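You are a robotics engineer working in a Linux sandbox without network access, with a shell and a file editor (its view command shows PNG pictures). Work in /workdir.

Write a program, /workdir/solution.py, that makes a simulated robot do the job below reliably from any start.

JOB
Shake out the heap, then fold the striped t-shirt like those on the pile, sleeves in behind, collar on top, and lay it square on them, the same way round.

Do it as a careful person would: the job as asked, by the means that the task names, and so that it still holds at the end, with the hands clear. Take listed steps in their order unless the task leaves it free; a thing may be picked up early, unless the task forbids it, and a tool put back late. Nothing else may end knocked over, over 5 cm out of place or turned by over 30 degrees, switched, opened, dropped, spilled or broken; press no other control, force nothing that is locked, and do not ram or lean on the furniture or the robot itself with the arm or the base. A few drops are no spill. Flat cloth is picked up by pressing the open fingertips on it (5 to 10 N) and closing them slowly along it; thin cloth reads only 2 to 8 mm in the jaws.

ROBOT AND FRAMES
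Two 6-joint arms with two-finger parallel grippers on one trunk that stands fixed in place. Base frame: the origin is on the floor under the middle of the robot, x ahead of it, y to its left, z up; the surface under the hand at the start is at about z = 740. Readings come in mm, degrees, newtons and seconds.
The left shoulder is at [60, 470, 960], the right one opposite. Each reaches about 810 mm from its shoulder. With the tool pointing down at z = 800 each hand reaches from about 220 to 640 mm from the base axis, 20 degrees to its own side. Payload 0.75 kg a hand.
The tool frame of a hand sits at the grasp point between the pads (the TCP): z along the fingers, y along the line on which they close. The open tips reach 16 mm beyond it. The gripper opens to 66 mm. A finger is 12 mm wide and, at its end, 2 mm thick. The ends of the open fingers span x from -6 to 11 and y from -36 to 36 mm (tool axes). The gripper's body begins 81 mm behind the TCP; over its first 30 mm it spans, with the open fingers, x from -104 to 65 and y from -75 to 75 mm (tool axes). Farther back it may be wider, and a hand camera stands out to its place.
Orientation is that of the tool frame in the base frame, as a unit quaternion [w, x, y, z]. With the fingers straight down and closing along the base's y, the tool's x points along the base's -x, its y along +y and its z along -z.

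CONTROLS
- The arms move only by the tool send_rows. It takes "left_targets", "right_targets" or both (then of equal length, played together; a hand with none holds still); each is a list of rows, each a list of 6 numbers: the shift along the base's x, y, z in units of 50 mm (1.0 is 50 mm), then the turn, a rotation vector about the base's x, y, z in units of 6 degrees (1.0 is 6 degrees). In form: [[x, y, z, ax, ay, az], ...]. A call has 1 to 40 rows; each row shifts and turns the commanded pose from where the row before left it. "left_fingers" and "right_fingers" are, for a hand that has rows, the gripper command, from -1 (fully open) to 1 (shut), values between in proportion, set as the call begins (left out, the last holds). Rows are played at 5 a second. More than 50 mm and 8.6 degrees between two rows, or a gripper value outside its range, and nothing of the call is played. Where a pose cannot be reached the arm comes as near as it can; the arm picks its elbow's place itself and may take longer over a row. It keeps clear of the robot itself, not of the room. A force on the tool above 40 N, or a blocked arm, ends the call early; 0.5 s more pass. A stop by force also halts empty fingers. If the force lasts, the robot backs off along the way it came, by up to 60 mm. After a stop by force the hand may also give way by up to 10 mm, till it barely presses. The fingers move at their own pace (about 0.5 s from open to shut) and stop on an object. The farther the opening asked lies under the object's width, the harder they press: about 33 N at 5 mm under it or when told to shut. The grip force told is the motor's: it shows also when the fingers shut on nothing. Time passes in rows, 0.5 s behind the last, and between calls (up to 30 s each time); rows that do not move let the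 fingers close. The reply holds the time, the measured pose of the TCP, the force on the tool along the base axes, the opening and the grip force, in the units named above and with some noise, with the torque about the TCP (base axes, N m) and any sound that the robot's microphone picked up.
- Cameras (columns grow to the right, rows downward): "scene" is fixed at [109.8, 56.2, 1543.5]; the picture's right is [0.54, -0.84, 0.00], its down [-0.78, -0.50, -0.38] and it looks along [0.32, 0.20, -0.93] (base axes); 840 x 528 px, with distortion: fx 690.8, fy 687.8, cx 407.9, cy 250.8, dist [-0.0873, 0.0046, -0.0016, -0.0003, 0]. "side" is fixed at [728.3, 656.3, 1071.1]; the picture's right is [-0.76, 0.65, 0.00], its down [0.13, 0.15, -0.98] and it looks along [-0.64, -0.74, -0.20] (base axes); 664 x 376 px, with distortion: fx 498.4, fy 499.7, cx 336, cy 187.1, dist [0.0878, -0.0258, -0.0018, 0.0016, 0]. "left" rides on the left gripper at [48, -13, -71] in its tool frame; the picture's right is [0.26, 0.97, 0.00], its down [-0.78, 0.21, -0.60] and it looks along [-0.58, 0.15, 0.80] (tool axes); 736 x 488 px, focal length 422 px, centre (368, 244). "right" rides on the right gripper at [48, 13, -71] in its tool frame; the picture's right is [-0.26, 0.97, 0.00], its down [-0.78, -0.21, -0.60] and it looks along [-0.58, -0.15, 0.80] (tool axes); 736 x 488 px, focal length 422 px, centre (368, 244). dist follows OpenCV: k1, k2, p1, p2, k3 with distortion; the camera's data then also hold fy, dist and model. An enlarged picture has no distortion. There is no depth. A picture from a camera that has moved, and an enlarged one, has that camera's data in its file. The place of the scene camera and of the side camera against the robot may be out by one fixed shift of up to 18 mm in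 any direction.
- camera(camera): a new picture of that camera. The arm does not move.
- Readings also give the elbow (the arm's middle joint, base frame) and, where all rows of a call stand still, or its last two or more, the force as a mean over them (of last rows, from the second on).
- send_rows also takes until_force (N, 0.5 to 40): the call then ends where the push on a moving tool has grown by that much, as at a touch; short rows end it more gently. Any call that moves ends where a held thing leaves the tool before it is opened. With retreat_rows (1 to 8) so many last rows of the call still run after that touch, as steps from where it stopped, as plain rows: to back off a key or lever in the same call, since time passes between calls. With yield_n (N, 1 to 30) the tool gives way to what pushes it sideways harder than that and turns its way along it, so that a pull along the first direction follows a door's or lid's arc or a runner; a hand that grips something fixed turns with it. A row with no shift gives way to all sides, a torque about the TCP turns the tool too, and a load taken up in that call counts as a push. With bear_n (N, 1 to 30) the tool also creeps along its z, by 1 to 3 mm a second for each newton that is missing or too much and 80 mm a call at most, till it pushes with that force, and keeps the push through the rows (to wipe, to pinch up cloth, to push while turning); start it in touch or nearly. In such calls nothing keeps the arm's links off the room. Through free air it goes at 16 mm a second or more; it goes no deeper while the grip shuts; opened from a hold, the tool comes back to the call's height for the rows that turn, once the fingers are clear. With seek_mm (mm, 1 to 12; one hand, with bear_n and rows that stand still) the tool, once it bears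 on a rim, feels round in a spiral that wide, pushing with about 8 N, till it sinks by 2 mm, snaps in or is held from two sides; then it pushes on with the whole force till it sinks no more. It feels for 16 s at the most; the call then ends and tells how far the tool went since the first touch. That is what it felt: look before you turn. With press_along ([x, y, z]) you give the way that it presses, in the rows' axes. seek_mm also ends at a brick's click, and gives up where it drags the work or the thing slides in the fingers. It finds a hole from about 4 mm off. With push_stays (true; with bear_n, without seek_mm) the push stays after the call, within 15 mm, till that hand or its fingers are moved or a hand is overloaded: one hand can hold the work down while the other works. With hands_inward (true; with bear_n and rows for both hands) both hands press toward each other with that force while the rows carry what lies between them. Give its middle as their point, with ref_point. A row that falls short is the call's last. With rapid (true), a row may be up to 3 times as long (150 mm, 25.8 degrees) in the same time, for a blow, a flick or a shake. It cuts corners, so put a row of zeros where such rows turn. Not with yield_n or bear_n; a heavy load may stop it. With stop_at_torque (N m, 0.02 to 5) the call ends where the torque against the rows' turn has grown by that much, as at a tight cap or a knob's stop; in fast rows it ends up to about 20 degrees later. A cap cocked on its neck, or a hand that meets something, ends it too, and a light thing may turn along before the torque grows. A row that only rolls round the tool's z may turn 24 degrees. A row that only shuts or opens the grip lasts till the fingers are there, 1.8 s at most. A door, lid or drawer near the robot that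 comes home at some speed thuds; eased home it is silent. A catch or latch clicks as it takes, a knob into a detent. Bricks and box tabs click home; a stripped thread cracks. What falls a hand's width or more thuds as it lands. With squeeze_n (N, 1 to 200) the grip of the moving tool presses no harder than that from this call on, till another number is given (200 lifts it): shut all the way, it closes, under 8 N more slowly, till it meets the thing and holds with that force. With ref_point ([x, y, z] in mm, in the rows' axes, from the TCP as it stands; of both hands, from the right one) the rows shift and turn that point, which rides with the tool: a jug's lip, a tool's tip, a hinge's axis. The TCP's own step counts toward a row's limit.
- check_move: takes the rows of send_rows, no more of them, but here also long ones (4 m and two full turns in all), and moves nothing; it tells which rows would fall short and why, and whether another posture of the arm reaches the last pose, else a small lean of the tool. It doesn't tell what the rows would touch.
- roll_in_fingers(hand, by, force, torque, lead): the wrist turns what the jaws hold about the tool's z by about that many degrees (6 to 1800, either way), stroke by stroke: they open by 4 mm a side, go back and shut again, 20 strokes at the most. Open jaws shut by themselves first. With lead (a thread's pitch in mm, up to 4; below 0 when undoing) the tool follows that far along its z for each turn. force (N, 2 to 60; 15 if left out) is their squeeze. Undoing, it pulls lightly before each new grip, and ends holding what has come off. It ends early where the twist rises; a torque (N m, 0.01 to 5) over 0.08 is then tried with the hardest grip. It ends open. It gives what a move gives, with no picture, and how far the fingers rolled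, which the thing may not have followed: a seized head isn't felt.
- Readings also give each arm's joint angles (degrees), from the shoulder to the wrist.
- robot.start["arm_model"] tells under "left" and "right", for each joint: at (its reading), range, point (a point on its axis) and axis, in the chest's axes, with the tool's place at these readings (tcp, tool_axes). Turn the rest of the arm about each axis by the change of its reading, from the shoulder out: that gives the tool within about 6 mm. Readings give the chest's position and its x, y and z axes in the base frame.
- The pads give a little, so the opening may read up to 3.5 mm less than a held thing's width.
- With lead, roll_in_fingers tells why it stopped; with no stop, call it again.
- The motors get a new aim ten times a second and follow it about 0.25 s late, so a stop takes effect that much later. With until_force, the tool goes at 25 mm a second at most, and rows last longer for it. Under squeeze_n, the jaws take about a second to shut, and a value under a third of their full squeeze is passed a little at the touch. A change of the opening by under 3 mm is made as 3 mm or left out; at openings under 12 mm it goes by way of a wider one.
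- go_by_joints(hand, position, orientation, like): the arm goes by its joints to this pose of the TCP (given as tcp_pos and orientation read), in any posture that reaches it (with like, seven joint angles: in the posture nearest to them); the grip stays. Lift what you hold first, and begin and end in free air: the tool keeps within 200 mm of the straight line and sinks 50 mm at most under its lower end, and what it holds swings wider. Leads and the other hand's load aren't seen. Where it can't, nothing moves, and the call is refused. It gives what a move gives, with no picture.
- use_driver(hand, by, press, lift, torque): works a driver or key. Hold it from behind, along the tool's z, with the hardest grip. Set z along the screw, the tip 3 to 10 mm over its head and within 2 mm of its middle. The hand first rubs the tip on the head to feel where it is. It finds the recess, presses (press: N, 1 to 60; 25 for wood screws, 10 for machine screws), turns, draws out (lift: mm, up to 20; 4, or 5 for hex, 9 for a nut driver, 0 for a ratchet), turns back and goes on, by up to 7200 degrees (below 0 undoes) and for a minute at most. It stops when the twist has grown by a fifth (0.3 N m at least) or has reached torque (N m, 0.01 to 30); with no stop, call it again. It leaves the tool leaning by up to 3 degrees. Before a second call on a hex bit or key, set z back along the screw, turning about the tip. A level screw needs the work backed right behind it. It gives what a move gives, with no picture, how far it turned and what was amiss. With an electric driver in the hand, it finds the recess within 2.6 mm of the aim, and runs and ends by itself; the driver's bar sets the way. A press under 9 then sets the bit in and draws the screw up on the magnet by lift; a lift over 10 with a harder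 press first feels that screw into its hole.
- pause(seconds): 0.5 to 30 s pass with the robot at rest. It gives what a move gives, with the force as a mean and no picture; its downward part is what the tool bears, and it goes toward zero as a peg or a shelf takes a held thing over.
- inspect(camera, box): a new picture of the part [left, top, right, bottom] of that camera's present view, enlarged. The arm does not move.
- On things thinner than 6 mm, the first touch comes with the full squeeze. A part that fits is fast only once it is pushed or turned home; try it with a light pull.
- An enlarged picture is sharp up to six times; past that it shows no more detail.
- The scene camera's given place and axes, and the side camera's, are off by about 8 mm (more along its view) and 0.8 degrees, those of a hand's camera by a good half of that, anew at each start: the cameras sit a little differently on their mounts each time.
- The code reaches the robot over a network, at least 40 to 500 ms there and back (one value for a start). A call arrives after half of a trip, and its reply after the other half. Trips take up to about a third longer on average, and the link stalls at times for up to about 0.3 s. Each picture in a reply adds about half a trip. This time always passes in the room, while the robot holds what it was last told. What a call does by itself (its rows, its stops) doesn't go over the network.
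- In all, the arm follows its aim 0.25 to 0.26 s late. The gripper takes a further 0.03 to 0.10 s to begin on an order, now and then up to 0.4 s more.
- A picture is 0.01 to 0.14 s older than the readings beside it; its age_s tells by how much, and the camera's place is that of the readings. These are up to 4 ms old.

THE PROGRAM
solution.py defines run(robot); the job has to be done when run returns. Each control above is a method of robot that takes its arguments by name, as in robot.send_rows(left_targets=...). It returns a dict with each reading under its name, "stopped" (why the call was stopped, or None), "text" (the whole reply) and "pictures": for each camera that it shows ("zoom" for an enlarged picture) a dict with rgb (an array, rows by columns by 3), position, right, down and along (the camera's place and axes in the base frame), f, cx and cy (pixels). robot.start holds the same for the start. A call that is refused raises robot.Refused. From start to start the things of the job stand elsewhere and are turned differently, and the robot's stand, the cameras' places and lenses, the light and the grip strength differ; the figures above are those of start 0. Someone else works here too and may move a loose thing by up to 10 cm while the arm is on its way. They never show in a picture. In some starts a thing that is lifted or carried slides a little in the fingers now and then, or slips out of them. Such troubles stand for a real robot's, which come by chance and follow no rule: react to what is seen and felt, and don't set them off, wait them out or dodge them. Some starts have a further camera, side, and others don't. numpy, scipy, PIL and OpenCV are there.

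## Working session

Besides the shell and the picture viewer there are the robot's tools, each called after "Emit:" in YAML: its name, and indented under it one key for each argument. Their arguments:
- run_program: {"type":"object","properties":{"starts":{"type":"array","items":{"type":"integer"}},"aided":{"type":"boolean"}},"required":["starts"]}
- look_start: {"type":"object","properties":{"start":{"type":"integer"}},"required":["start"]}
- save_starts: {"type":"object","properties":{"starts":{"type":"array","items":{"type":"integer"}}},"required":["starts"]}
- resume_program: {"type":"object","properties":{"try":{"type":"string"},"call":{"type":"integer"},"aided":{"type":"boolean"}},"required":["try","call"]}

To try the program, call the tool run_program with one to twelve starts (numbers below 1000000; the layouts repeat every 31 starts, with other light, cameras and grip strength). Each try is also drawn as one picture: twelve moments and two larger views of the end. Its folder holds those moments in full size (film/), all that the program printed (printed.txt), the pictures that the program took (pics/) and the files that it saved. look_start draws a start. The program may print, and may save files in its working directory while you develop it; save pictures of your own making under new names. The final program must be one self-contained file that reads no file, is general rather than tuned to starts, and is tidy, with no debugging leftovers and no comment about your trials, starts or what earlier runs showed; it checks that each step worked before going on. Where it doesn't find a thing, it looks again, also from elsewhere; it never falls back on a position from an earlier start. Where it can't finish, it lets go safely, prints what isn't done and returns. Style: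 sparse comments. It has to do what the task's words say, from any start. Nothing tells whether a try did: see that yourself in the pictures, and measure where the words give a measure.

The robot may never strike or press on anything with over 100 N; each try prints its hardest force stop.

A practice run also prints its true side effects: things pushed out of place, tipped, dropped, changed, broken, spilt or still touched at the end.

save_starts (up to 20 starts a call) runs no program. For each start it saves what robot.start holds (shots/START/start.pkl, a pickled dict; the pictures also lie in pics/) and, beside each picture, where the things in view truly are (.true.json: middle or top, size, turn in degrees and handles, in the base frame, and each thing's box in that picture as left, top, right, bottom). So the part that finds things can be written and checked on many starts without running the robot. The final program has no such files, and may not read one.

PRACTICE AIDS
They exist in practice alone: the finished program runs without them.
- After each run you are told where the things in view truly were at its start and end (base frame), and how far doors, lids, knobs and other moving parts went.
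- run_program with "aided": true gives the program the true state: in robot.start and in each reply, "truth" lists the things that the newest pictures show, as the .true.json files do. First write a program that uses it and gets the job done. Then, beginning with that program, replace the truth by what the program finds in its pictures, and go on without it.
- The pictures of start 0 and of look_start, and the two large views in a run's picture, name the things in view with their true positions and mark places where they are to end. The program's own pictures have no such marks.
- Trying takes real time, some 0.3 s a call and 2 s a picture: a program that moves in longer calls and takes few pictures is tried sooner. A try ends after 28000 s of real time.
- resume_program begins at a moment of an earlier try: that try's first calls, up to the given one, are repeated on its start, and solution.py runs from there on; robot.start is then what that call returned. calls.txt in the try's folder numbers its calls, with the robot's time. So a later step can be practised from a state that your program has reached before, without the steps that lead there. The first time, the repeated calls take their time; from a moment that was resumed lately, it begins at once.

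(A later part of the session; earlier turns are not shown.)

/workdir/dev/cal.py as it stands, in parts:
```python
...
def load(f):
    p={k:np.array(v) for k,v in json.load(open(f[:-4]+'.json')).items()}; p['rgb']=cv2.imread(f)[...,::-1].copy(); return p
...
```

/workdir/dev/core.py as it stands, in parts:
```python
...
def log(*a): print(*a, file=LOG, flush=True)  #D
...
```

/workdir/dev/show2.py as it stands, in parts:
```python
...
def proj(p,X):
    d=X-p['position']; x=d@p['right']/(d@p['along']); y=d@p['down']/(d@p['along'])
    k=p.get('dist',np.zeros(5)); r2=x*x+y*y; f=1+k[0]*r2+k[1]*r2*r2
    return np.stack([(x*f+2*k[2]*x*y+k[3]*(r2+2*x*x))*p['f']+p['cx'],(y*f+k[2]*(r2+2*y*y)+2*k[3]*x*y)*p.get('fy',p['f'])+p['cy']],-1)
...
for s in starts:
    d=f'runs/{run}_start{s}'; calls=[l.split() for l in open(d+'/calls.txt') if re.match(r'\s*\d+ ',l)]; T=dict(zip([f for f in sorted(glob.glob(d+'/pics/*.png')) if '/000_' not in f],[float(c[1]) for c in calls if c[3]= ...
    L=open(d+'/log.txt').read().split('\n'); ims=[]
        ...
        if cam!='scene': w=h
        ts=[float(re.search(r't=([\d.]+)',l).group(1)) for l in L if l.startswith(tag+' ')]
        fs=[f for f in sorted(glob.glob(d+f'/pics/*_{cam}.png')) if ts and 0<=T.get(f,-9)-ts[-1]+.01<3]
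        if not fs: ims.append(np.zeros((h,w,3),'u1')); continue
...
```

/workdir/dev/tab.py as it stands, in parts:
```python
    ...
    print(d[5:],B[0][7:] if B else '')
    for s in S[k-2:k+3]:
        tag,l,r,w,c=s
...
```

Emit:
run_program:
  starts: [33,125,138,139,143,34,136,150,23,47,61,58]
  aided: true

```text
start 33: the program ran to its end; ended at 224 s after 120 calls; force stops 4, the hardest at 48 N; side effects: none; picture: runs/027_start33/film.png
truly, at the start (base frame, mm): striped t-shirt middle [472.0, 54.0, 772.0], its own corners (two of the hem, then the upper outer ends) [[396.0, 77.0, 741.0], [467.0, 59.0, 741.0], [485.0, -56.0, 741.0], [447.0, 145.0, 741.0]], the middle of its top edge [543.0, 4.0, 745.0], 20% lying open; folded red t-shirt middle [311.0, 448.0, 801.0], turned -84.0 degrees; folded grey t-shirt middle [318.0, 449.0, 780.0], turned -83.0 degrees; folded yellow t-shirt middle [314.0, 448.0, 759.0], turned -85.0 degrees; t-shirt board middle [315.0, 447.0, 744.0], turned -84.0 degrees; yo-yo middle [240.0, -320.0, 755.0], turned 90.0 degrees
truly, at the end (base frame, mm): striped t-shirt middle [442.0, -7.0, 750.0], its own corners (two of the hem, then the upper outer ends) [[223.0, 49.0, 742.0], [258.0, -29.0, 742.0], [533.0, -91.0, 741.0], [551.0, 44.0, 741.0]], the middle of its top edge [633.0, -21.0, 742.0], 49% lying open; folded red t-shirt middle [320.0, 449.0, 801.0], turned -87.0 degrees; folded grey t-shirt middle [329.0, 446.0, 780.0], turned -86.0 degrees; folded yellow t-shirt middle [325.0, 448.0, 759.0], turned -88.0 degrees; t-shirt board middle [326.0, 452.0, 744.0], turned -88.0 degrees; green shorts middle [423.0, -419.0, 768.0], its own corners (two of the hem, then the upper outer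 ends) [[377.0, -402.0, 741.0], [404.0, -511.0, 741.0], [454.0, -472.0, 743.0], [471.0, -435.0, 741.0]], the middle of its top edge [543.0, -430.0, 756.0], 25% lying open; whistle middle [213.0, -441.0, 749.0], turned -98.0 degrees; yo-yo middle [240.0, -320.0, 755.0], turned 90.0 degrees
fetch_pile: a move was cut short (stopped in row 13 (left hand): the force on the tool passed its limit at 41 N (the readings are from after the stop); the commanded pose is now the measured one)
fetch_pile: a move was cut short (stopped in row 13 (left hand): the force on the tool passed its limit at 40 N (the readings are from after the stop); the commanded pose is now the measured one)
fetch_pile: a move was cut short (stopped in row 14 (left hand): the force on the tool passed its limit at 48 N (the readings are from after the stop); the commanded pose is now the measured one)
fetch_pile: a move was cut short (stopped in row 11 (left hand): the force on the tool passed its limit at 40 N (the readings are from after the stop); the commanded pose is now the measured one)
Not done: the shirt is not folded on the pile, as a move was cut short (stopped in row 11 (left hand): the force on the tool passed its limit at 40 N (the readings are from after the stop); the commanded pose is now the measured one).

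start 125: the program ran to its end; ended at 281 s after 144 calls; force stops 1, the hardest at 40 N; side effects: none; picture: runs/027_start125/film.png
truly, at the start (base frame, mm): striped t-shirt middle [457.0, -31.0, 772.0], its own corners (two of the hem, then the upper outer ends) [[379.0, -47.0, 741.0], [450.0, -29.0, 741.0], [519.0, -122.0, 741.0], [392.0, 37.0, 741.0]], the middle of its top edge [543.0, -43.0, 745.0], 20% lying open; folded red t-shirt middle [328.0, 321.0, 801.0], turned -112.0 degrees; folded grey t-shirt middle [328.0, 316.0, 780.0], turned -111.0 degrees; folded yellow t-shirt middle [331.0, 320.0, 759.0], turned -113.0 degrees; t-shirt board middle [331.0, 319.0, 744.0], turned -112.0 degrees; yo-yo middle [240.0, -420.0, 755.0], turned 90.0 degrees
truly, at the end (base frame, mm): striped t-shirt middle [324.0, 336.0, 826.0], its own corners (two of the hem, then the upper outer ends) [[370.0, 307.0, 817.0], [375.0, 275.0, 824.0], [361.0, 280.0, 828.0], [356.0, 284.0, 821.0]], the middle of its top edge [438.0, 304.0, 813.0], 28% lying open; green shorts middle [423.0, -519.0, 768.0], its own corners (two of the hem, then the upper outer ends) [[377.0, -502.0, 741.0], [404.0, -611.0, 741.0], [454.0, -572.0, 743.0], [471.0, -535.0, 741.0]], the middle of its top edge [543.0, -530.0, 756.0], 25% lying open; whistle middle [213.0, -541.0, 749.0], turned -98.0 degrees; yo-yo middle [240.0, -420.0, 755.0], turned 90.0 degrees; folded red t-shirt middle [337.0, 321.0, 801.0], turned -112.0 degrees; folded grey t-shirt middle [338.0, 317.0, 780.0], turned -111.0 degrees; folded yellow t-shirt middle [340.0, 321.0, 759.0], turned -113.0 degrees; t-shirt board middle [342.0, 322.0, 744.0], turned -112.0 degrees
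fetch_pile: a move was cut short (stopped in row 16 (left hand): the force on the tool passed its limit at 40 N (the readings are from after the stop); the commanded pose is now the measured one)

start 138: the program ran to its end; ended at 315 s after 139 calls; force stops 4, the hardest at 40 N; side effects: none; picture: runs/027_start138/film.png
truly, at the start (base frame, mm): striped t-shirt middle [441.0, 166.0, 772.0], its own corners (two of the hem, then the upper outer ends) [[369.0, 132.0, 741.0], [434.0, 167.0, 741.0], [524.0, 92.0, 741.0], [362.0, 217.0, 741.0]], the middle of its top edge [528.0, 176.0, 745.0], 20% lying open; folded red t-shirt middle [328.0, 558.0, 801.0], turned -97.0 degrees; yo-yo middle [240.0, -220.0, 755.0], turned 90.0 degrees; folded grey t-shirt middle [331.0, 548.0, 780.0], turned -97.0 degrees; folded yellow t-shirt middle [331.0, 558.0, 759.0], turned -98.0 degrees; t-shirt board middle [331.0, 557.0, 744.0], turned -97.0 degrees; green shorts middle [423.0, -319.0, 768.0], its own corners (two of the hem, then the upper outer ends) [[377.0, -302.0, 741.0], [404.0, -411.0, 741.0], [454.0, -372.0, 743.0], [471.0, -335.0, 741.0]], the middle of its top edge [543.0, -330.0, 756.0], 25% lying open; whistle middle [213.0, -341.0, 749.0], turned -98.0 degrees
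truly, at the end (base frame, mm): striped t-shirt middle [387.0, 323.0, 752.0], its own corners (two of the hem, then the upper outer ends) [[221.0, 435.0, 742.0], [267.0, 439.0, 752.0], [424.0, 205.0, 741.0], [476.0, 294.0, 745.0]], the middle of its top edge [519.0, 184.0, 742.0], 44% lying open; folded red t-shirt middle [338.0, 569.0, 801.0], turned -99.0 degrees; folded grey t-shirt middle [343.0, 562.0, 780.0], turned -97.0 degrees; folded yellow t-shirt middle [343.0, 572.0, 759.0], turned -98.0 degrees; t-shirt board middle [343.0, 567.0, 744.0], turned -97.0 degrees; green shorts middle [423.0, -319.0, 768.0], its own corners (two of the hem, then the upper outer ends) [[377.0, -302.0, 741.0], [404.0, -411.0, 741.0], [454.0, -372.0, 743.0], [471.0, -335.0, 741.0]], the middle of its top edge [543.0, -330.0, 756.0], 25% lying open; whistle middle [213.0, -341.0, 749.0], turned -98.0 degrees
fetch_pile: a move was cut short (stopped in row 14 (left hand): the force on the tool passed its limit at 40 N (the readings are from after the stop); the commanded pose is now the measured one)
fetch_pile: a move was cut short (stopped in row 14 (left hand): the force on the tool passed its limit at 40 N (the readings are from after the stop); the commanded pose is now the measured one)
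fetch_pile: a move was cut short (stopped in row 13 (left hand): the force on the tool passed its limit at 40 N (the readings are from after the stop); the commanded pose is now the measured one)
fetch_pile: a move was cut short (stopped in row 20 (left hand): the force on the tool passed its limit at 40 N (the readings are from after the stop); the commanded pose is now the measured one)
Not done: the shirt is not folded on the pile, as a move was cut short (stopped in row 20 (left hand): the force on the tool passed its limit at 40 N (the readings are from after the stop); the commanded pose is now the measured one).

start 139: the program ran to its end; ended at 262 s after 145 calls; force stops 1, the hardest at 40 N; side effects: none; picture: runs/027_start139/film.png
truly, at the start (base frame, mm): striped t-shirt middle [468.0, 139.0, 772.0], its own corners (two of the hem, then the upper outer ends) [[390.0, 155.0, 741.0], [463.0, 144.0, 741.0], [491.0, 31.0, 741.0], [434.0, 228.0, 741.0]], the middle of its top edge [544.0, 96.0, 745.0], 21% lying open; yo-yo middle [240.0, -170.0, 755.0], turned 90.0 degrees; green shorts middle [423.0, -269.0, 768.0], its own corners (two of the hem, then the upper outer ends) [[377.0, -252.0, 741.0], [404.0, -361.0, 741.0], [454.0, -322.0, 743.0], [471.0, -285.0, 741.0]], the middle of its top edge [543.0, -280.0, 756.0], 25% lying open; folded red t-shirt middle [388.0, 566.0, 801.0], turned -107.0 degrees; whistle middle [213.0, -291.0, 749.0], turned -98.0 degrees; folded grey t-shirt middle [390.0, 557.0, 780.0], turned -106.0 degrees; folded yellow t-shirt middle [391.0, 565.0, 759.0], turned -108.0 degrees; t-shirt board middle [391.0, 564.0, 744.0], turned -107.0 degrees
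truly, at the end (base frame, mm): striped t-shirt middle [393.0, 585.0, 830.0], its own corners (two of the hem, then the upper outer ends) [[473.0, 576.0, 823.0], [450.0, 485.0, 818.0], [434.0, 548.0, 831.0], [422.0, 615.0, 831.0]], the middle of its top edge [498.0, 546.0, 821.0], 27% lying open; folded red t-shirt middle [393.0, 576.0, 801.0], turned -106.0 degrees; folded grey t-shirt middle [398.0, 567.0, 780.0], turned -104.0 degrees; folded yellow t-shirt middle [399.0, 576.0, 759.0], turned -106.0 degrees; t-shirt board middle [400.0, 576.0, 744.0], turned -105.0 degrees; green shorts middle [423.0, -269.0, 768.0], its own corners (two of the hem, then the upper outer ends) [[377.0, -252.0, 741.0], [404.0, -361.0, 741.0], [454.0, -322.0, 743.0], [471.0, -285.0, 741.0]], the middle of its top edge [543.0, -280.0, 756.0], 25% lying open
fetch_pile: a move was cut short (stopped in row 15 (left hand): the force on the tool passed its limit at 40 N (the readings are from after the stop); the commanded pose is now the measured one)

start 143: the program ran to its end; ended at 312 s after 141 calls; force stops 4, the hardest at 61 N; side effects: none; picture: runs/027_start143/film.png
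truly, at the start (base frame, mm): striped t-shirt middle [460.0, 116.0, 772.0], its own corners (two of the hem, then the upper outer ends) [[389.0, 80.0, 741.0], [452.0, 116.0, 741.0], [545.0, 45.0, 741.0], [379.0, 164.0, 741.0]], the middle of its top edge [546.0, 129.0, 745.0], 21% lying open; folded red t-shirt middle [335.0, 478.0, 801.0], turned -102.0 degrees; folded grey t-shirt middle [337.0, 467.0, 780.0], turned -102.0 degrees; folded yellow t-shirt middle [338.0, 478.0, 759.0], turned -103.0 degrees; t-shirt board middle [338.0, 477.0, 744.0], turned -102.0 degrees; yo-yo middle [240.0, -270.0, 755.0], turned 90.0 degrees; green shorts middle [423.0, -369.0, 768.0], its own corners (two of the hem, then the upper outer ends) [[377.0, -352.0, 741.0], [404.0, -461.0, 741.0], [454.0, -422.0, 743.0], [471.0, -385.0, 741.0]], the middle of its top edge [543.0, -380.0, 756.0], 25% lying open
truly, at the end (base frame, mm): striped t-shirt middle [435.0, 14.0, 753.0], its own corners (two of the hem, then the upper outer ends) [[209.0, 33.0, 749.0], [227.0, -46.0, 742.0], [529.0, -47.0, 745.0], [524.0, 63.0, 746.0]], the middle of its top edge [631.0, 12.0, 742.0], 46% lying open; folded red t-shirt middle [351.0, 474.0, 801.0], turned -102.0 degrees; folded grey t-shirt middle [356.0, 462.0, 780.0], turned -101.0 degrees; folded yellow t-shirt middle [356.0, 474.0, 759.0], turned -102.0 degrees; t-shirt board middle [359.0, 476.0, 744.0], turned -102.0 degrees; green shorts middle [423.0, -369.0, 768.0], its own corners (two of the hem, then the upper outer ends) [[377.0, -352.0, 741.0], [404.0, -461.0, 741.0], [454.0, -422.0, 743.0], [471.0, -385.0, 741.0]], the middle of its top edge [543.0, -380.0, 756.0], 25% lying open
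fetch_pile: a move was cut short (stopped in row 15 (left hand): the force on the tool passed its limit at 53 N (the readings are from after the stop); the commanded pose is now the measured one)
fetch_pile: a move was cut short (stopped in row 14 (left hand): the force on the tool passed its limit at 61 N (the readings are from after the stop); the commanded pose is now the measured one)
fetch_pile: a move was cut short (stopped in row 13 (left hand): the force on the tool passed its limit at 40 N (the readings are from after the stop); the commanded pose is now the measured one)
fetch_pile: a move was cut short (stopped in row 15 (left hand): the force on the tool passed its limit at 46 N (the readings are from after the stop); the commanded pose is now the measured one)
Not done: the shirt is not folded on the pile, as a move was cut short (stopped in row 15 (left hand): the force on the tool passed its limit at 46 N (the readings are from after the stop); the commanded pose is now the measured one).

start 34: the program ran to its end; ended at 278 s after 156 calls; force stops 1, the hardest at 40 N; side effects: none; picture: runs/027_start34/film.png
truly, at the start (base frame, mm): striped t-shirt middle [446.0, -142.0, 772.0], its own corners (two of the hem, then the upper outer ends) [[367.0, -148.0, 741.0], [439.0, -139.0, 741.0], [496.0, -241.0, 741.0], [390.0, -66.0, 741.0]], the middle of its top edge [530.0, -164.0, 745.0], 21% lying open; folded red t-shirt middle [420.0, 318.0, 801.0], turned -109.0 degrees; folded grey t-shirt middle [421.0, 311.0, 780.0], turned -108.0 degrees; folded yellow t-shirt middle [423.0, 318.0, 759.0], turned -110.0 degrees; t-shirt board middle [423.0, 316.0, 744.0], turned -109.0 degrees; yo-yo middle [290.0, -470.0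, 755.0], turned 90.0 degrees
truly, at the end (base frame, mm): striped t-shirt middle [405.0, 312.0, 831.0], its own corners (two of the hem, then the upper outer ends) [[475.0, 274.0, 827.0], [455.0, 234.0, 822.0], [440.0, 309.0, 826.0], [451.0, 338.0, 822.0]], the middle of its top edge [492.0, 275.0, 813.0], 24% lying open; whistle middle [263.0, -591.0, 749.0], turned -98.0 degrees; yo-yo middle [290.0, -470.0, 755.0], turned 90.0 degrees; green shorts middle [473.0, -569.0, 768.0], its own corners (two of the hem, then the upper outer ends) [[428.0, -552.0, 741.0], [454.0, -661.0, 741.0], [504.0, -622.0, 743.0], [521.0, -585.0, 741.0]], the middle of its top edge [593.0, -579.0, 756.0], 25% lying open; folded red t-shirt middle [422.0, 295.0, 801.0], turned -111.0 degrees; folded grey t-shirt middle [424.0, 291.0, 780.0], turned -110.0 degrees; folded yellow t-shirt middle [426.0, 296.0, 759.0], turned -112.0 degrees; t-shirt board middle [427.0, 297.0, 744.0], turned -111.0 degrees
shake_out: a move was cut short (stopped in row 6 (left hand): the force on the tool passed its limit at 40 N (the readings are from after the stop); the commanded pose is now the measured one)

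start 136: the program ran to its end; ended at 188 s after 109 calls; force stops 0; side effects: none; picture: runs/027_start136/film.png
truly, at the start (base frame, mm): striped t-shirt middle [440.0, -25.0, 772.0], its own corners (two of the hem, then the upper outer ends) [[369.0, -61.0, 741.0], [432.0, -25.0, 741.0], [525.0, -96.0, 741.0], [359.0, 23.0, 741.0]], the middle of its top edge [526.0, -12.0, 745.0], 20% lying open; folded red t-shirt middle [361.0, 336.0, 801.0], turned -114.0 degrees; folded grey t-shirt middle [361.0, 333.0, 780.0], turned -114.0 degrees; folded yellow t-shirt middle [364.0, 335.0, 759.0], turned -115.0 degrees; t-shirt board middle [364.0, 334.0, 744.0], turned -114.0 degrees; yo-yo middle [240.0, -420.0, 755.0], turned 90.0 degrees; green shorts middle [423.0, -519.0, 768.0], its own corners (two of the hem, then the upper outer ends) [[377.0, -502.0, 741.0], [404.0, -611.0, 741.0], [454.0, -572.0, 743.0], [471.0, -535.0, 741.0]], the middle of its top edge [543.0, -530.0, 756.0], 25% lying open
truly, at the end (base frame, mm): striped t-shirt middle [349.0, 348.0, 828.0], its own corners (two of the hem, then the upper outer ends) [[420.0, 343.0, 828.0], [370.0, 255.0, 847.0], [400.0, 324.0, 817.0], [377.0, 358.0, 835.0]], the middle of its top edge [453.0, 303.0, 818.0], 27% lying open; green shorts middle [423.0, -519.0, 768.0], its own corners (two of the hem, then the upper outer ends) [[377.0, -502.0, 741.0], [404.0, -611.0, 741.0], [454.0, -572.0, 743.0], [471.0, -535.0, 741.0]], the middle of its top edge [543.0, -530.0, 756.0], 25% lying open; whistle middle [213.0, -541.0, 749.0], turned -98.0 degrees; folded red t-shirt middle [367.0, 334.0, 801.0], turned -111.0 degrees; yo-yo middle [240.0, -420.0, 755.0], turned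 90.0 degrees; folded grey t-shirt middle [368.0, 329.0, 780.0], turned -110.0 degrees; folded yellow t-shirt middle [370.0, 334.0, 759.0], turned -112.0 degrees; t-shirt board middle [371.0, 334.0, 744.0], turned -111.0 degrees

start 150: the program ran to its end; ended at 163 s after 92 calls; force stops 0; side effects: none; picture: runs/027_start150/film.png
truly, at the start (base frame, mm): striped t-shirt middle [454.0, 227.0, 772.0], its own corners (two of the hem, then the upper outer ends) [[377.0, 206.0, 741.0], [447.0, 229.0, 741.0], [522.0, 140.0, 741.0], [385.0, 291.0, 741.0]], the middle of its top edge [541.0, 221.0, 745.0], 20% lying open; folded red t-shirt middle [361.0, 568.0, 801.0], turned -74.0 degrees; folded grey t-shirt middle [367.0, 566.0, 780.0], turned -74.0 degrees; yo-yo middle [240.0, -170.0, 755.0], turned 90.0 degrees; folded yellow t-shirt middle [363.0, 568.0, 759.0], turned -75.0 degrees; t-shirt board middle [364.0, 568.0, 744.0], turned -74.0 degrees; green shorts middle [423.0, -269.0, 768.0], its own corners (two of the hem, then the upper outer ends) [[377.0, -252.0, 741.0], [404.0, -361.0, 741.0], [454.0, -322.0, 743.0], [471.0, -285.0, 741.0]], the middle of its top edge [543.0, -280.0, 756.0], 25% lying open; whistle middle [213.0, -291.0, 749.0], turned -98.0 degrees
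truly, at the end (base frame, mm): striped t-shirt middle [442.0, 10.0, 753.0], its own corners (two of the hem, then the upper outer ends) [[237.0, 7.0, 746.0], [239.0, 14.0, 765.0], [545.0, -31.0, 742.0], [524.0, 51.0, 747.0]], the middle of its top edge [637.0, -7.0, 744.0], 44% lying open; folded red t-shirt middle [361.0, 568.0, 801.0], turned -74.0 degrees; folded grey t-shirt middle [367.0, 566.0, 780.0], turned -74.0 degrees; folded yellow t-shirt middle [363.0, 568.0, 759.0], turned -75.0 degrees; t-shirt board middle [364.0, 568.0, 744.0], turned -74.0 degrees; green shorts middle [423.0, -269.0, 768.0], its own corners (two of the hem, then the upper outer ends) [[377.0, -252.0, 741.0], [404.0, -361.0, 741.0], [454.0, -322.0, 743.0], [471.0, -285.0, 741.0]], the middle of its top edge [543.0, -280.0, 756.0], 25% lying open
fetch_pile: the shirt is not folded to a straight strip
fetch_pile: the shirt is not folded to a straight strip
fetch_pile: the shirt is not folded to a straight strip
fetch_pile: the shirt is not folded to a straight strip
Not done: the shirt is not folded on the pile, as the shirt is not folded to a straight strip.

start 23: the program ran to its end; ended at 328 s after 155 calls; force stops 4, the hardest at 52 N; side effects: none; picture: runs/027_start23/film.png
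truly, at the start (base frame, mm): striped t-shirt middle [480.0, 105.0, 772.0], its own corners (two of the hem, then the upper outer ends) [[402.0, 92.0, 741.0], [473.0, 108.0, 741.0], [539.0, 11.0, 741.0], [418.0, 176.0, 741.0]], the middle of its top edge [566.0, 90.0, 745.0], 21% lying open; folded red t-shirt middle [366.0, 518.0, 801.0], turned -118.0 degrees; folded grey t-shirt middle [366.0, 516.0, 780.0], turned -117.0 degrees; folded yellow t-shirt middle [369.0, 517.0, 759.0], turned -119.0 degrees; yo-yo middle [240.0, -220.0, 755.0], turned 90.0 degrees; t-shirt board middle [369.0, 515.0, 744.0], turned -118.0 degrees; green shorts middle [423.0, -319.0, 768.0], its own corners (two of the hem, then the upper outer ends) [[377.0, -302.0, 741.0], [404.0, -411.0, 741.0], [454.0, -372.0, 743.0], [471.0, -335.0, 741.0]], the middle of its top edge [543.0, -330.0, 756.0], 25% lying open; whistle middle [213.0, -341.0, 749.0], turned -98.0 degrees
truly, at the end (base frame, mm): striped t-shirt middle [434.0, -15.0, 749.0], its own corners (two of the hem, then the upper outer ends) [[221.0, 7.0, 742.0], [211.0, -64.0, 741.0], [514.0, -92.0, 742.0], [538.0, 32.0, 741.0]], the middle of its top edge [624.0, -34.0, 751.0], 49% lying open; folded red t-shirt middle [362.0, 509.0, 801.0], turned -121.0 degrees; folded grey t-shirt middle [364.0, 507.0, 780.0], turned -119.0 degrees; folded yellow t-shirt middle [368.0, 508.0, 759.0], turned -121.0 degrees; t-shirt board middle [368.0, 507.0, 744.0], turned -120.0 degrees; green shorts middle [423.0, -319.0, 768.0], its own corners (two of the hem, then the upper outer ends) [[377.0, -302.0, 741.0], [404.0, -411.0, 741.0], [454.0, -372.0, 743.0], [471.0, -335.0, 741.0]], the middle of its top edge [543.0, -330.0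, 756.0], 25% lying open; whistle middle [213.0, -341.0, 749.0], turned -98.0 degrees
fetch_pile: a move was cut short (stopped in row 15 (left hand): the force on the tool passed its limit at 48 N (the readings are from after the stop); the commanded pose is now the measured one)
fetch_pile: a move was cut short (stopped in row 14 (left hand): the force on the tool passed its limit at 45 N (the readings are from after the stop); the commanded pose is now the measured one)
fetch_pile: a move was cut short (stopped in row 16 (left hand): the force on the tool passed its limit at 52 N (the readings are from after the stop); the commanded pose is now the measured one)
fetch_pile: a move was cut short (stopped in row 14 (left hand): the force on the tool passed its limit at 45 N (the readings are from after the stop); the commanded pose is now the measured one)
Not done: the shirt is not folded on the pile, as a move was cut short (stopped in row 14 (left hand): the force on the tool passed its limit at 45 N (the readings are from after the stop); the commanded pose is now the measured one).

start 47: the program ran to its end; ended at 257 s after 120 calls; force stops 4, the hardest at 44 N; side effects: none; picture: runs/027_start47/film.png
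truly, at the start (base frame, mm): striped t-shirt middle [444.0, 115.0, 772.0], its own corners (two of the hem, then the upper outer ends) [[366.0, 102.0, 741.0], [437.0, 118.0, 741.0], [503.0, 21.0, 741.0], [382.0, 186.0, 741.0]], the middle of its top edge [530.0, 100.0, 745.0], 21% lying open; folded red t-shirt middle [387.0, 540.0, 801.0], turned -90.0 degrees; folded grey t-shirt middle [393.0, 536.0, 780.0], turned -89.0 degrees; folded yellow t-shirt middle [389.0, 541.0, 759.0], turned -91.0 degrees; t-shirt board middle [390.0, 540.0, 744.0], turned -90.0 degrees; yo-yo middle [240.0, -220.0, 755.0], turned 90.0 degrees; green shorts middle [423.0, -319.0, 768.0], its own corners (two of the hem, then the upper outer ends) [[377.0, -302.0, 741.0], [404.0, -411.0, 741.0], [454.0, -372.0, 743.0], [471.0, -335.0, 741.0]], the middle of its top edge [543.0, -330.0, 756.0], 25% lying open; whistle middle [213.0, -341.0, 749.0], turned -98.0 degrees
truly, at the end (base frame, mm): striped t-shirt middle [433.0, -4.0, 750.0], its own corners (two of the hem, then the upper outer ends) [[225.0, 6.0, 742.0], [213.0, -21.0, 745.0], [538.0, -51.0, 747.0], [514.0, 40.0, 747.0]], the middle of its top edge [616.0, -31.0, 742.0], 48% lying open; folded red t-shirt middle [387.0, 545.0, 801.0], turned -96.0 degrees; folded grey t-shirt middle [394.0, 538.0, 780.0], turned -95.0 degrees; folded yellow t-shirt middle [393.0, 546.0, 759.0], turned -96.0 degrees; t-shirt board middle [394.0, 545.0, 744.0], turned -96.0 degrees; green shorts middle [423.0, -319.0, 768.0], its own corners (two of the hem, then the upper outer ends) [[377.0, -302.0, 741.0], [404.0, -411.0, 741.0], [454.0, -372.0, 743.0], [471.0, -335.0, 741.0]], the middle of its top edge [543.0, -330.0, 756.0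], 25% lying open; whistle middle [213.0, -341.0, 749.0], turned -98.0 degrees
fetch_pile: a move was cut short (stopped in row 17 (left hand): the force on the tool passed its limit at 44 N (the readings are from after the stop); the commanded pose is now the measured one)
fetch_pile: a move was cut short (stopped in row 13 (left hand): the force on the tool passed its limit at 40 N (the readings are from after the stop); the commanded pose is now the measured one)
fetch_pile: a move was cut short (stopped in row 17 (left hand): the force on the tool passed its limit at 44 N (the readings are from after the stop); the commanded pose is now the measured one)
fetch_pile: a move was cut short (stopped in row 15 (left hand): the force on the tool passed its limit at 42 N (the readings are from after the stop); the commanded pose is now the measured one)
Not done: the shirt is not folded on the pile, as a move was cut short (stopped in row 15 (left hand): the force on the tool passed its limit at 42 N (the readings are from after the stop); the commanded pose is now the measured one).

start 61: the program ran to its end; ended at 272 s after 136 calls; force stops 0; side effects: none; picture: runs/027_start61/film.png
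truly, at the start (base frame, mm): striped t-shirt middle [431.0, 184.0, 772.0], its own corners (two of the hem, then the upper outer ends) [[356.0, 209.0, 741.0], [426.0, 189.0, 741.0], [440.0, 74.0, 741.0], [409.0, 275.0, 741.0]], the middle of its top edge [501.0, 131.0, 745.0], 21% lying open; yo-yo middle [240.0, -220.0, 755.0], turned 90.0 degrees; folded red t-shirt middle [320.0, 524.0, 801.0], turned -101.0 degrees; folded grey t-shirt middle [323.0, 511.0, 780.0], turned -100.0 degrees; green shorts middle [423.0, -319.0, 768.0], its own corners (two of the hem, then the upper outer ends) [[377.0, -302.0, 741.0], [404.0, -411.0, 741.0], [454.0, -372.0, 743.0], [471.0, -335.0, 741.0]], the middle of its top edge [543.0, -330.0, 756.0], 25% lying open; folded yellow t-shirt middle [323.0, 523.0, 759.0], turned -102.0 degrees; t-shirt board middle [324.0, 522.0, 744.0], turned -101.0 degrees
truly, at the end (base frame, mm): striped t-shirt middle [285.0, 519.0, 829.0], its own corners (two of the hem, then the upper outer ends) [[348.0, 545.0, 818.0], [350.0, 496.0, 815.0], [349.0, 510.0, 829.0], [331.0, 523.0, 830.0]], the middle of its top edge [402.0, 523.0, 815.0], 27% lying open; folded red t-shirt middle [321.0, 522.0, 801.0], turned -98.0 degrees; folded grey t-shirt middle [325.0, 515.0, 780.0], turned -97.0 degrees; folded yellow t-shirt middle [325.0, 526.0, 759.0], turned -99.0 degrees; t-shirt board middle [325.0, 521.0, 744.0], turned -97.0 degrees; green shorts middle [423.0, -319.0, 768.0], its own corners (two of the hem, then the upper outer ends) [[377.0, -302.0, 741.0], [404.0, -411.0, 741.0], [454.0, -372.0, 743.0], [471.0, -335.0, 741.0]], the middle of its top edge [543.0, -330.0, 756.0], 25% lying open

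start 58: the program ran to its end; ended at 157 s after 84 calls; force stops 0; side effects: none; picture: runs/027_start58/film.png
truly, at the start (base frame, mm): striped t-shirt middle [453.0, 12.0, 772.0], its own corners (two of the hem, then the upper outer ends) [[374.0, 21.0, 741.0], [447.0, 16.0, 741.0], [484.0, -94.0, 741.0], [412.0, 97.0, 741.0]], the middle of its top edge [531.0, -25.0, 745.0], 20% lying open; yo-yo middle [240.0, -320.0, 755.0], turned 90.0 degrees; folded red t-shirt middle [395.0, 439.0, 801.0], turned -65.0 degrees; folded grey t-shirt middle [400.0, 432.0, 780.0], turned -65.0 degrees; folded yellow t-shirt middle [397.0, 440.0, 759.0], turned -66.0 degrees
truly, at the end (base frame, mm): striped t-shirt middle [424.0, 7.0, 753.0], its own corners (two of the hem, then the upper outer ends) [[211.0, 38.0, 748.0], [224.0, 51.0, 762.0], [491.0, -95.0, 742.0], [510.0, 70.0, 745.0]], the middle of its top edge [621.0, -25.0, 742.0], 44% lying open; folded red t-shirt middle [395.0, 439.0, 801.0], turned -65.0 degrees; folded grey t-shirt middle [400.0, 432.0, 780.0], turned -65.0 degrees; folded yellow t-shirt middle [397.0, 440.0, 759.0], turned -66.0 degrees; green shorts middle [423.0, -419.0, 768.0], its own corners (two of the hem, then the upper outer ends) [[377.0, -402.0, 741.0], [404.0, -511.0, 741.0], [454.0, -472.0, 743.0], [471.0, -435.0, 741.0]], the middle of its top edge [543.0, -430.0, 756.0], 25% lying open; t-shirt board middle [398.0, 440.0, 744.0], turned -66.0 degrees; whistle middle [213.0, -441.0, 749.0], turned -98.0 degrees; yo-yo middle [240.0, -320.0, 755.0], turned 90.0 degrees
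fetch_pile: the shirt is not folded to a straight strip
fetch_pile: the shirt is not folded to a straight strip
fetch_pile: the shirt is not folded to a straight strip
fetch_pile: the shirt is not folded to a straight strip
Not done: the shirt is not folded on the pile, as the shirt is not folded to a straight strip.
```

```bash
cd /workdir; for s in 33 138 143 47 23; do echo == $s; grep "^  push\|^pushed\|^!!" runs/027_start$s/log.txt | sed 's/ r:\[.*//; s/t=.*l:/l:/' | cut -c1-120 | head -12; done; SC=0.42 python3 dev/show2.py 027 150,58,33,138,143,47,23,61,125,139,34,136 second,half,strip 3
```

```text
== 33
  push (320,460 @4.8) travel -165 turn -4 drift 8 offset -0 -> (337,295 @1.0)
pushed l:[332. 404. 745.] e[-2.  0. -1.] F[-7.  3.  7.] w65.9
  push (324,301 @-3.3) travel -71 turn 4 drift 18 offset -42 -> (340,230 @1.0)
!! l:[289. 436. 743.] e[-7. 98. -3.] F[-1. -1.  3.] w65.9
  push (324,301 @-3.3) travel -71 turn 4 drift 18 offset -42 -> (340,230 @1.0)
!! l:[290. 435. 743.] e[-6. 97. -3.] F[2. 1. 3.] w65.9
  push (323,301 @-3.3) travel -71 turn 4 drift 18 offset -43 -> (340,230 @1.0)
!! l:[289. 430. 743.] e[-7. 92. -3.] F[ 0. -3.  2.] w65.9
  push (324,301 @-3.3) travel -71 turn 4 drift 18 offset -43 -> (340,230 @1.0)
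!! l:[291. 457. 743.] e[ -5. 119.  -3.] F[-1. -1.  4.] w65.9
  push (323,301 @-3.3) travel 158 turn 8 drift -2 offset 13 -> (320,459 @4.5)
pushed l:[338. 347. 743.] e[-3. -4. -3.] F[  7. -12.  -1.] w65.9
== 138
  push (343,557 @-10.4) travel -38 turn 11 drift 0 offset -68 -> (340,519 @1.0)
pushed l:[270. 629. 742.] e[-1.  3. -4.] F[ 7. 12. -3.] w66.0
  push (319,511 @1.8) travel -222 turn -1 drift 14 offset -6 -> (338,289 @1.0)
pushed l:[325. 400. 744.] e[-6.  3. -2.] F[-8.  4.  7.] w66.0
  push (314,287 @-0.3) travel -63 turn 1 drift 21 offset -43 -> (336,224 @1.0)
!! l:[274. 416. 742.] e[-18.  84.  -4.] F[ 2. -1.  2.] w66.0
  push (314,287 @-0.2) travel -63 turn 1 drift 21 offset -42 -> (336,224 @1.0)
!! l:[274. 401. 742.] e[-17.  69.  -4.] F[ 3. -2.  0.] w66.0
  push (328,295 @-8.4) travel -70 turn 9 drift 16 offset -58 -> (340,224 @1.0)
!! l:[294. 438. 742.] e[ 13. 107.  -4.] F[ 0. -1.  2.] w66.0
  push (328,295 @-8.4) travel -70 turn 9 drift 16 offset -58 -> (340,224 @1.0)
!! l:[283. 372. 742.] e[ 3. 41. -4.] F[ 2. -3. -1.] w66.0
== 143
  push (343,485 @-14.9) travel -52 turn 16 drift 0 offset -64 -> (337,433 @1.0)
pushed l:[269. 543. 742.] e[-2.  4. -4.] F[ 6. 13.  1.] w65.9
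  push (340,440 @-3.0) travel -151 turn 4 drift 4 offset -9 -> (341,289 @1.0)
pushed l:[324. 401. 742.] e[-6.  3. -4.] F[-6.  5.  3.] w65.9
  push (314,295 @-4.7) travel -71 turn 6 drift 24 offset -54 -> (335,224 @1.0)
!! l:[270. 412. 742.] e[-10.  80.  -4.] F[1. 2. 3.] w65.9
  push (314,295 @-4.7) travel -71 turn 6 drift 24 offset -53 -> (335,224 @1.0)
!! l:[271. 419. 742.] e[-9. 87. -4.] F[-1. -0.  0.] w65.9
  push (314,295 @-4.7) travel -71 turn 6 drift 24 offset -53 -> (335,224 @1.0)
!! l:[273. 431. 742.] e[-7. 99. -4.] F[-2. -2.  2.] w65.9
  push (314,295 @-4.8) travel -71 turn 6 drift 24 offset -53 -> (335,224 @1.0)
!! l:[271. 418. 742.] e[-9. 86. -4.] F[-1.  1.  1.] w65.9
== 47
  push (388,550 @-3.3) travel -274 turn 4 drift -41 offset 13 -> (341,277 @1.0)
pushed l:[350. 391. 742.] e[-3.  5. -4.] F[ 6.  1. -6.] w66.0
  push (334,294 @-5.3) travel -82 turn 6 drift 9 offset -30 -> (340,212 @1.0)
!! l:[312. 393. 742.] e[ 4. 73. -4.] F[-3. -1. -2.] w66.0
  push (334,289 @-5.7) travel -77 turn 7 drift 9 offset -34 -> (340,212 @1.0)
!! l:[314. 430. 742.] e[ 10. 110.  -4.] F[-2.  0. -1.] w66.0
  push (334,289 @-5.6) travel -77 turn 7 drift 9 offset -34 -> (340,212 @1.0)
!! l:[309. 393. 742.] e[ 5. 73. -4.] F[-4. -1. -1.] w66.0
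  push (333,289 @-5.8) travel -76 turn 7 drift 10 offset -35 -> (340,212 @1.0)
!! l:[311. 413. 742.] e[ 8. 93. -4.] F[-2. -1. -2.] w66.0
  push (333,289 @-5.8) travel 265 turn 3 drift 34 offset -12 -> (388,550 @-3.2)
pushed l:[365. 437. 742.] e[-5. -5. -4.] F[ 8. -7. -4.] w66.0
== 23
  push (369,505 @-25.0) travel -86 turn 26 drift 0 offset -70 -> (351,421 @1.0)
pushed l:[278. 531. 742.] e[-1.  3. -4.] F[ 8. 11. -2.] w65.5
  push (342,404 @-3.3) travel -137 turn 4 drift 2 offset -9 -> (341,267 @1.0)
pushed l:[323. 378. 743.] e[-8.  3. -3.] F[-5.  4.  3.] w65.8
  push (323,270 @-11.6) travel -66 turn 13 drift 22 offset -66 -> (339,202 @1.0)
!! l:[283. 393. 743.] e[12. 84. -3.] F[ 0. -4. -1.] w65.8
  push (323,266 @-11.1) travel -63 turn 12 drift 21 offset -65 -> (338,202 @1.0)
!! l:[284. 397. 743.] e[13. 88. -3.] F[-0. -1.  2.] w66.0
  push (323,266 @-11.1) travel -63 turn 12 drift 21 offset -65 -> (338,202 @1.0)
!! l:[278. 374. 743.] e[ 8. 65. -3.] F[ 4. 18. 16.] w66.0
  push (304,254 @-9.6) travel -49 turn 11 drift 16 offset -44 -> (317,204 @1.0)
!! l:[281. 382. 743.] e[10. 71. -3.] F[ 1. -2. -2.] w65.8
```

View /workdir/view/m.jpg

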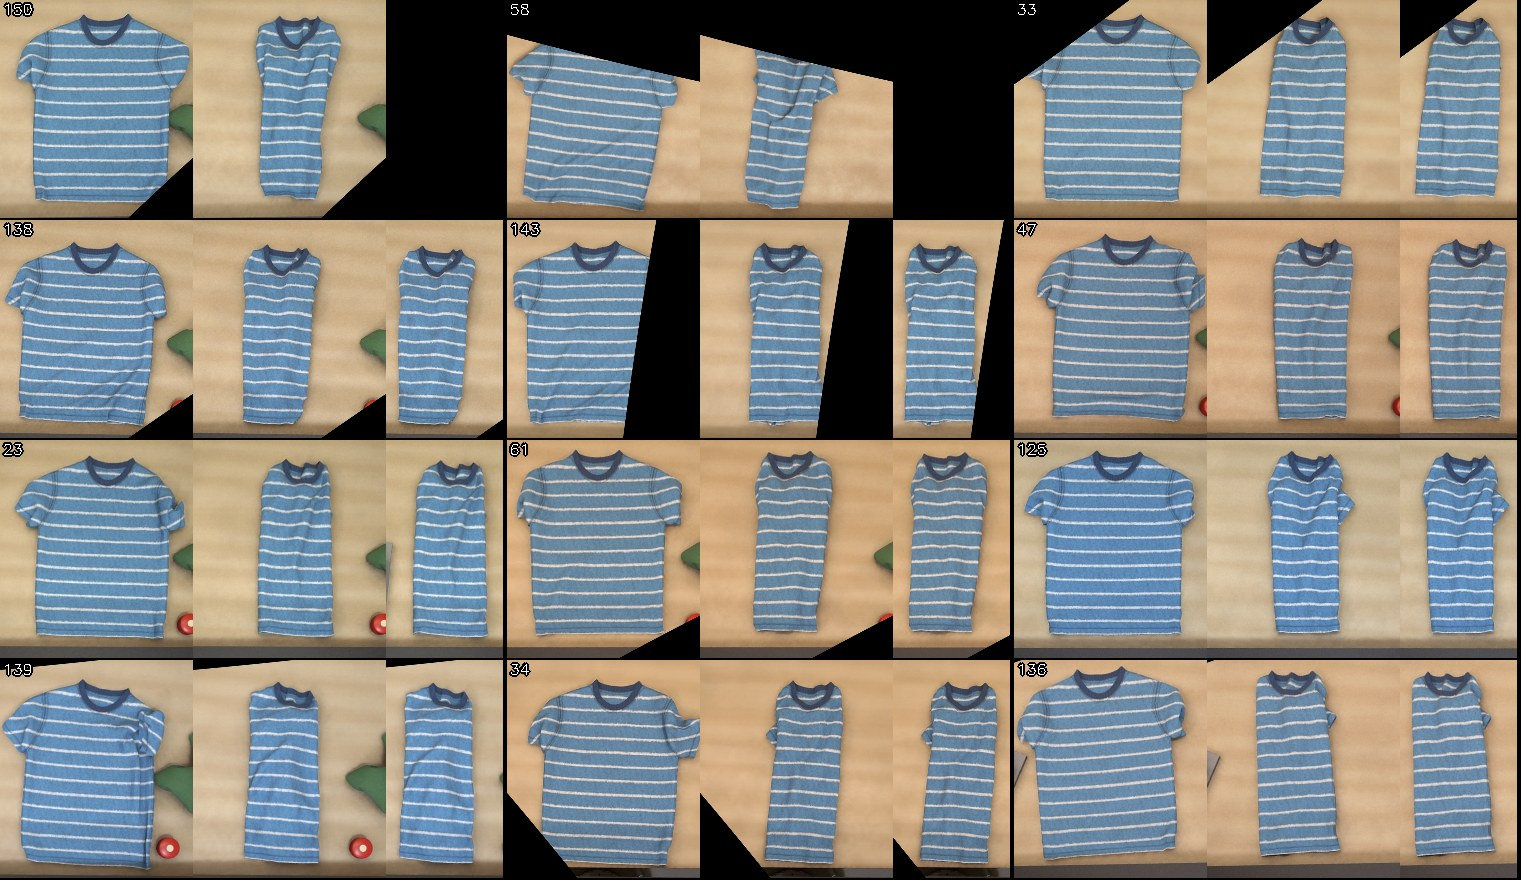

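```bash
cd /workdir; sed -i 's/for s in S\[k-2:k+3\]:/for s in S[k-2:k+10]:/; s/if not c or tag==.shut.: continue/if not c or tag in ("shut","bundle","pushed","up"): continue/' dev/tab.py; python3 dev/tab.py 027
cat > dev/spy.py <<'EOF'
"""spy.py run starts tag:cam[:n],... : raw pictures taken right after log tags."""
import sys,glob,json,cv2,numpy as np,os,re
run,starts,tags=sys.argv[1],sys.argv[2].split(','),sys.argv[3].split(','); H=int(os.environ.get('H',210))
rows=[]
for s in starts:
    d=f'runs/{run}_start{s}'; calls=[l.split() for l in open(d+'/calls.txt') if re.match(r'\s*\d+ ',l)]
    T=dict(zip([f for f in sorted(glob.glob(d+'/pics/*.png')) if '/000_' not in f],[float(c[1]) for c in calls if c[3]=='camera']))
    L=open(d+'/log.txt').read().split('\n'); ims=[]
    for tag in tags:
        tag,cam,*n=tag.split(':'); n=int(n[0]) if n else 0
        ts=[float(re.search(r't=([\d.]+)',l).group(1)) for l in L if l.startswith(tag+' ')]
        fs=[f for f in sorted(glob.glob(d+f'/pics/*_{cam}.png')) if len(ts)>n and 0<=T.get(f,-9)-ts[n]+.01<4]
        im=cv2.imread(fs[0]) if fs else np.zeros((H,H,3),'u1')
        if fs and cam in('scene','side'):
            p={k:np.array(v) for k,v in json.load(open(fs[0][:-4]+'.json')).items()}
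            c=np.array(eval(os.environ.get('C','(400,220,900)')))-p['position']; z=c@p['along']; u=c@p['right']/z*p['f']+p['cx']; v=c@p['down']/z*p['f']+p['cy']; r=int(float(os.environ.get('R',420))/z*p['f'])
            im=cv2.getRectSubPix(cv2.copyMakeBorder(im,1,1,1,1,cv2.BORDER_CONSTANT),(r,r),(float(u),float(v)))
        im=cv2.resize(im,(int(im.shape[1]*H/im.shape[0]),H),interpolation=cv2.INTER_AREA)
        im=np.clip(im*(225/max(1,np.percentile(im,98))),0,255).astype('u1')
        if not ims: cv2.putText(im,s,(2,14),0,0.5,(0,0,0),3);cv2.putText(im,s,(2,14),0,0.5,(255,255,255),1)
        ims.append(im)
    rows.append(np.hstack(ims))
w=max(r.shape[1] for r in rows)
cv2.imwrite('view/m.jpg',np.vstack([np.pad(r,((0,2),(0,w-r.shape[1]),(0,0))) for r in rows]),[cv2.IMWRITE_JPEG_QUALITY,88])
EOF
python3 dev/spy.py 027 125,139,34,136,61 touch:scene,touch:left,touch:right,mid:scene,placed:scene,placed:scene:1,bundle:scene
```

```text
027_start125 (331,216 @-3.6) fit [-13.   8.] 7 x -126.0 114.0 y -90.0 103.0 fill 0.83
   press  ang   0 dz   0 gap 102 w62.1 61.4 | hem -188  -14   -5 / -197  -12   -4 | neck  211  -20   -4
   over   ang  -4 dz   1 gap  91 w 6.2  6.0 | hem  -15    3 -164 /  -20    2 -174 | neck   46   44 -184
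   touch  ang  -5 dz   4 gap  92 w 6.2  6.0 | hem  -14    2 -163 /  -19    3 -174 | neck   43   46 -183
   mid    ang  -4 dz  13 gap  95 w 6.2  6.0 | hem   74   10  -78 /   78    3  -72 | neck  128   26 -124
   placed ang  -5 dz -12 gap 114 w 6.2  6.0 | hem  131    7  -28 /  132   -1  -15 | neck  187   23  -32
   over   ang  -4 dz  12 gap  94 w 6.2  6.0 | hem  -24  -11 -158 /   -4  -15 -182 | neck   34   23 -187
   touch  ang  -4 dz   1 gap  93 w 6.2  6.0 | hem  -23  -17 -160 /    5  -16 -176 | neck   23   24 -194
   mid    ang  -5 dz   8 gap 101 w 6.2  6.0 | hem   72    0  -73 /   99  -15  -70 | neck  124   26 -129
   placed ang  -5 dz -14 gap 116 w 6.2  6.0 | hem  128   -2  -29 /  146  -29  -21 | neck  192   24  -33
027_start136 (346,253 @1.0) fit [-11.   1.] -1 x -123.0 106.0 y -99.0 110.0 fill 0.84
   press  ang   1 dz  -2 gap 109 w62.1 61.9 | hem -205   29    4 / -204  -46   -2 | neck  213   -8   12
   over   ang  -1 dz  -4 gap  90 w 7.8  6.5 | hem   -2   13 -171 /    1  -45 -185 | neck   68   24 -175
   touch  ang  -1 dz   3 gap  92 w 7.8  6.5 | hem   -1   21 -168 /    2  -35 -190 | neck   69   37 -172
   mid    ang   1 dz  -6 gap  97 w 7.8  6.5 | hem   82   27  -82 /   90  -61  -79 | neck  128    9 -130
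   placed ang   0 dz   2 gap 115 w 7.5  6.5 | hem  140    9   -7 /  129  -73    3 | neck  193   -5  -18
   over   ang   1 dz   4 gap  92 w 7.5  6.5 | hem   -7   20 -169 /   12  -60 -185 | neck   42   12 -183
   touch  ang  -1 dz  -3 gap  95 w 7.5  6.5 | hem   -8   17 -174 /   13  -60 -182 | neck   47    6 -184
   mid    ang  -1 dz  -7 gap 100 w 7.5  6.5 | hem   92   26  -78 /  103  -76  -72 | neck  125    3 -130
   placed ang  -1 dz   1 gap 116 w 7.5  6.5 | hem  143   19   -8 /  129  -81   10 | neck  191   -4  -20
027_start139 (345,226 @0.7) fit [10.  7.] -5 x -102.0 120.0 y -102.0 102.0 fill 0.82
   press  ang  -2 dz  -1 gap 106 w61.9 62.2 | hem -196   22    6 / -210  -34    2 | neck  200   -1    4
   over   ang   0 dz   4 gap  95 w 5.8  3.7 | hem  -17   20 -166 /    1  -36 -192 | neck   61    2 -182
   touch  ang   0 dz   1 gap  95 w 5.8  3.7 | hem  -20   16 -166 /    2  -40 -192 | neck   56   -4 -184
   mid    ang   2 dz  -8 gap  99 w 5.8  3.7 | hem   75   15  -86 /   98  -59 -106 | neck  120   -2 -139
   placed ang   1 dz   7 gap 119 w 5.4  3.7 | hem  145   20  -14 /  172  -64  -16 | neck  188   -5  -14
   over   ang   1 dz   7 gap  95 w 5.4  3.7 | hem  -12   16 -164 /    1  -51 -196 | neck   38  -10 -184
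   touch  ang   0 dz   4 gap  95 w 5.4  3.7 | hem  -14   12 -165 /    6  -58 -194 | neck   34  -14 -185
   mid    ang   2 dz  -4 gap  99 w 5.4  3.7 | hem   86   15  -83 /   93  -76 -102 | neck  117   -7 -139
   placed ang   1 dz  -4 gap 118 w 5.4  3.7 | hem  156   23  -14 /  156  -73  -16 | neck  190   -5  -17
027_start34 (381,216 @-8.6) fit [-8. 19.] 7 x -75.0 113.0 y -81.0 90.0 fill 0.50
   press  ang  -6 dz   0 gap 100 w62.4 62.1 | hem -213    2   -2 / -201  -33   -2 | neck  205    1   -5
   over   ang -10 dz   0 gap  93 w 7.4  6.7 | hem  -30   12 -191 /    3  -33 -174 | neck   60  -41 -180
   touch  ang  -9 dz   3 gap  93 w 7.4  6.7 | hem  -28   12 -192 /    5  -32 -176 | neck   59  -32 -182
   mid    ang  -7 dz  -6 gap  97 w 7.4  6.7 | hem   80    4  -92 /   79  -54  -88 | neck  135   -9 -131
   placed ang  -6 dz   6 gap 116 w 7.4  6.7 | hem  146   -3    5 /  128  -57   -2 | neck  171    4  -18
   over   ang -10 dz  12 gap  94 w 7.0  6.7 | hem  -13  -15 -185 /   -4  -59 -181 | neck   54  -21 -186
   touch  ang -10 dz  -1 gap  95 w 7.0  6.7 | hem   -8  -18 -192 /   -6  -63 -176 | neck   56  -45 -180
   mid    ang  -7 dz -18 gap  98 w 7.0  6.7 | hem   97  -23  -82 /   87  -80  -84 | neck  116  -37 -120
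   placed ang  -6 dz   5 gap 116 w 7.0  6.4 | hem  148   -7   -4 /  146  -52  -10 | neck  166   -2  -22
027_start61 (312,217 @3.4) fit [-11.  -4.] -3 x -122.0 107.0 y -104.0 92.0 fill 0.84
   press  ang  -8 dz   4 gap 105 w 7.3 65.8 | hem -183   19   -2 / -164  -17   10 | neck  196   26   -3
   over   ang   4 dz -11 gap  93 w 6.7  4.5 | hem  -39  -24 -176 /   -5  -22 -142 | neck   47    9 -186
   touch  ang   4 dz   6 gap  92 w 6.7  4.5 | hem  -55    6 -170 /  -25  -13 -149 | neck   22   19 -181
   mid    ang   5 dz  23 gap  99 w 6.7  4.5 | hem   38   28  -72 /   54  -10  -70 | neck  120   31  -72
   placed ang   6 dz  -9 gap 119 w 6.7  4.5 | hem  117   33  -22 /  118  -18  -22 | neck  179   24  -26
   over   ang   5 dz   0 gap  93 w 6.7  4.2 | hem  -24  -10 -168 /   -9  -33 -150 | neck   32   -7 -184
   touch  ang   4 dz  -6 gap  94 w 6.7  4.2 | hem  -24   -9 -170 /  -13  -29 -148 | neck   34   -4 -186
   mid    ang   5 dz  22 gap  98 w 6.7  4.2 | hem   70   27  -70 /   64  -12  -68 | neck  130   20  -83
   placed ang   4 dz  -7 gap 119 w 6.7  4.2 | hem  129   33  -20 /  134  -17  -24 | neck  183   15  -24
```

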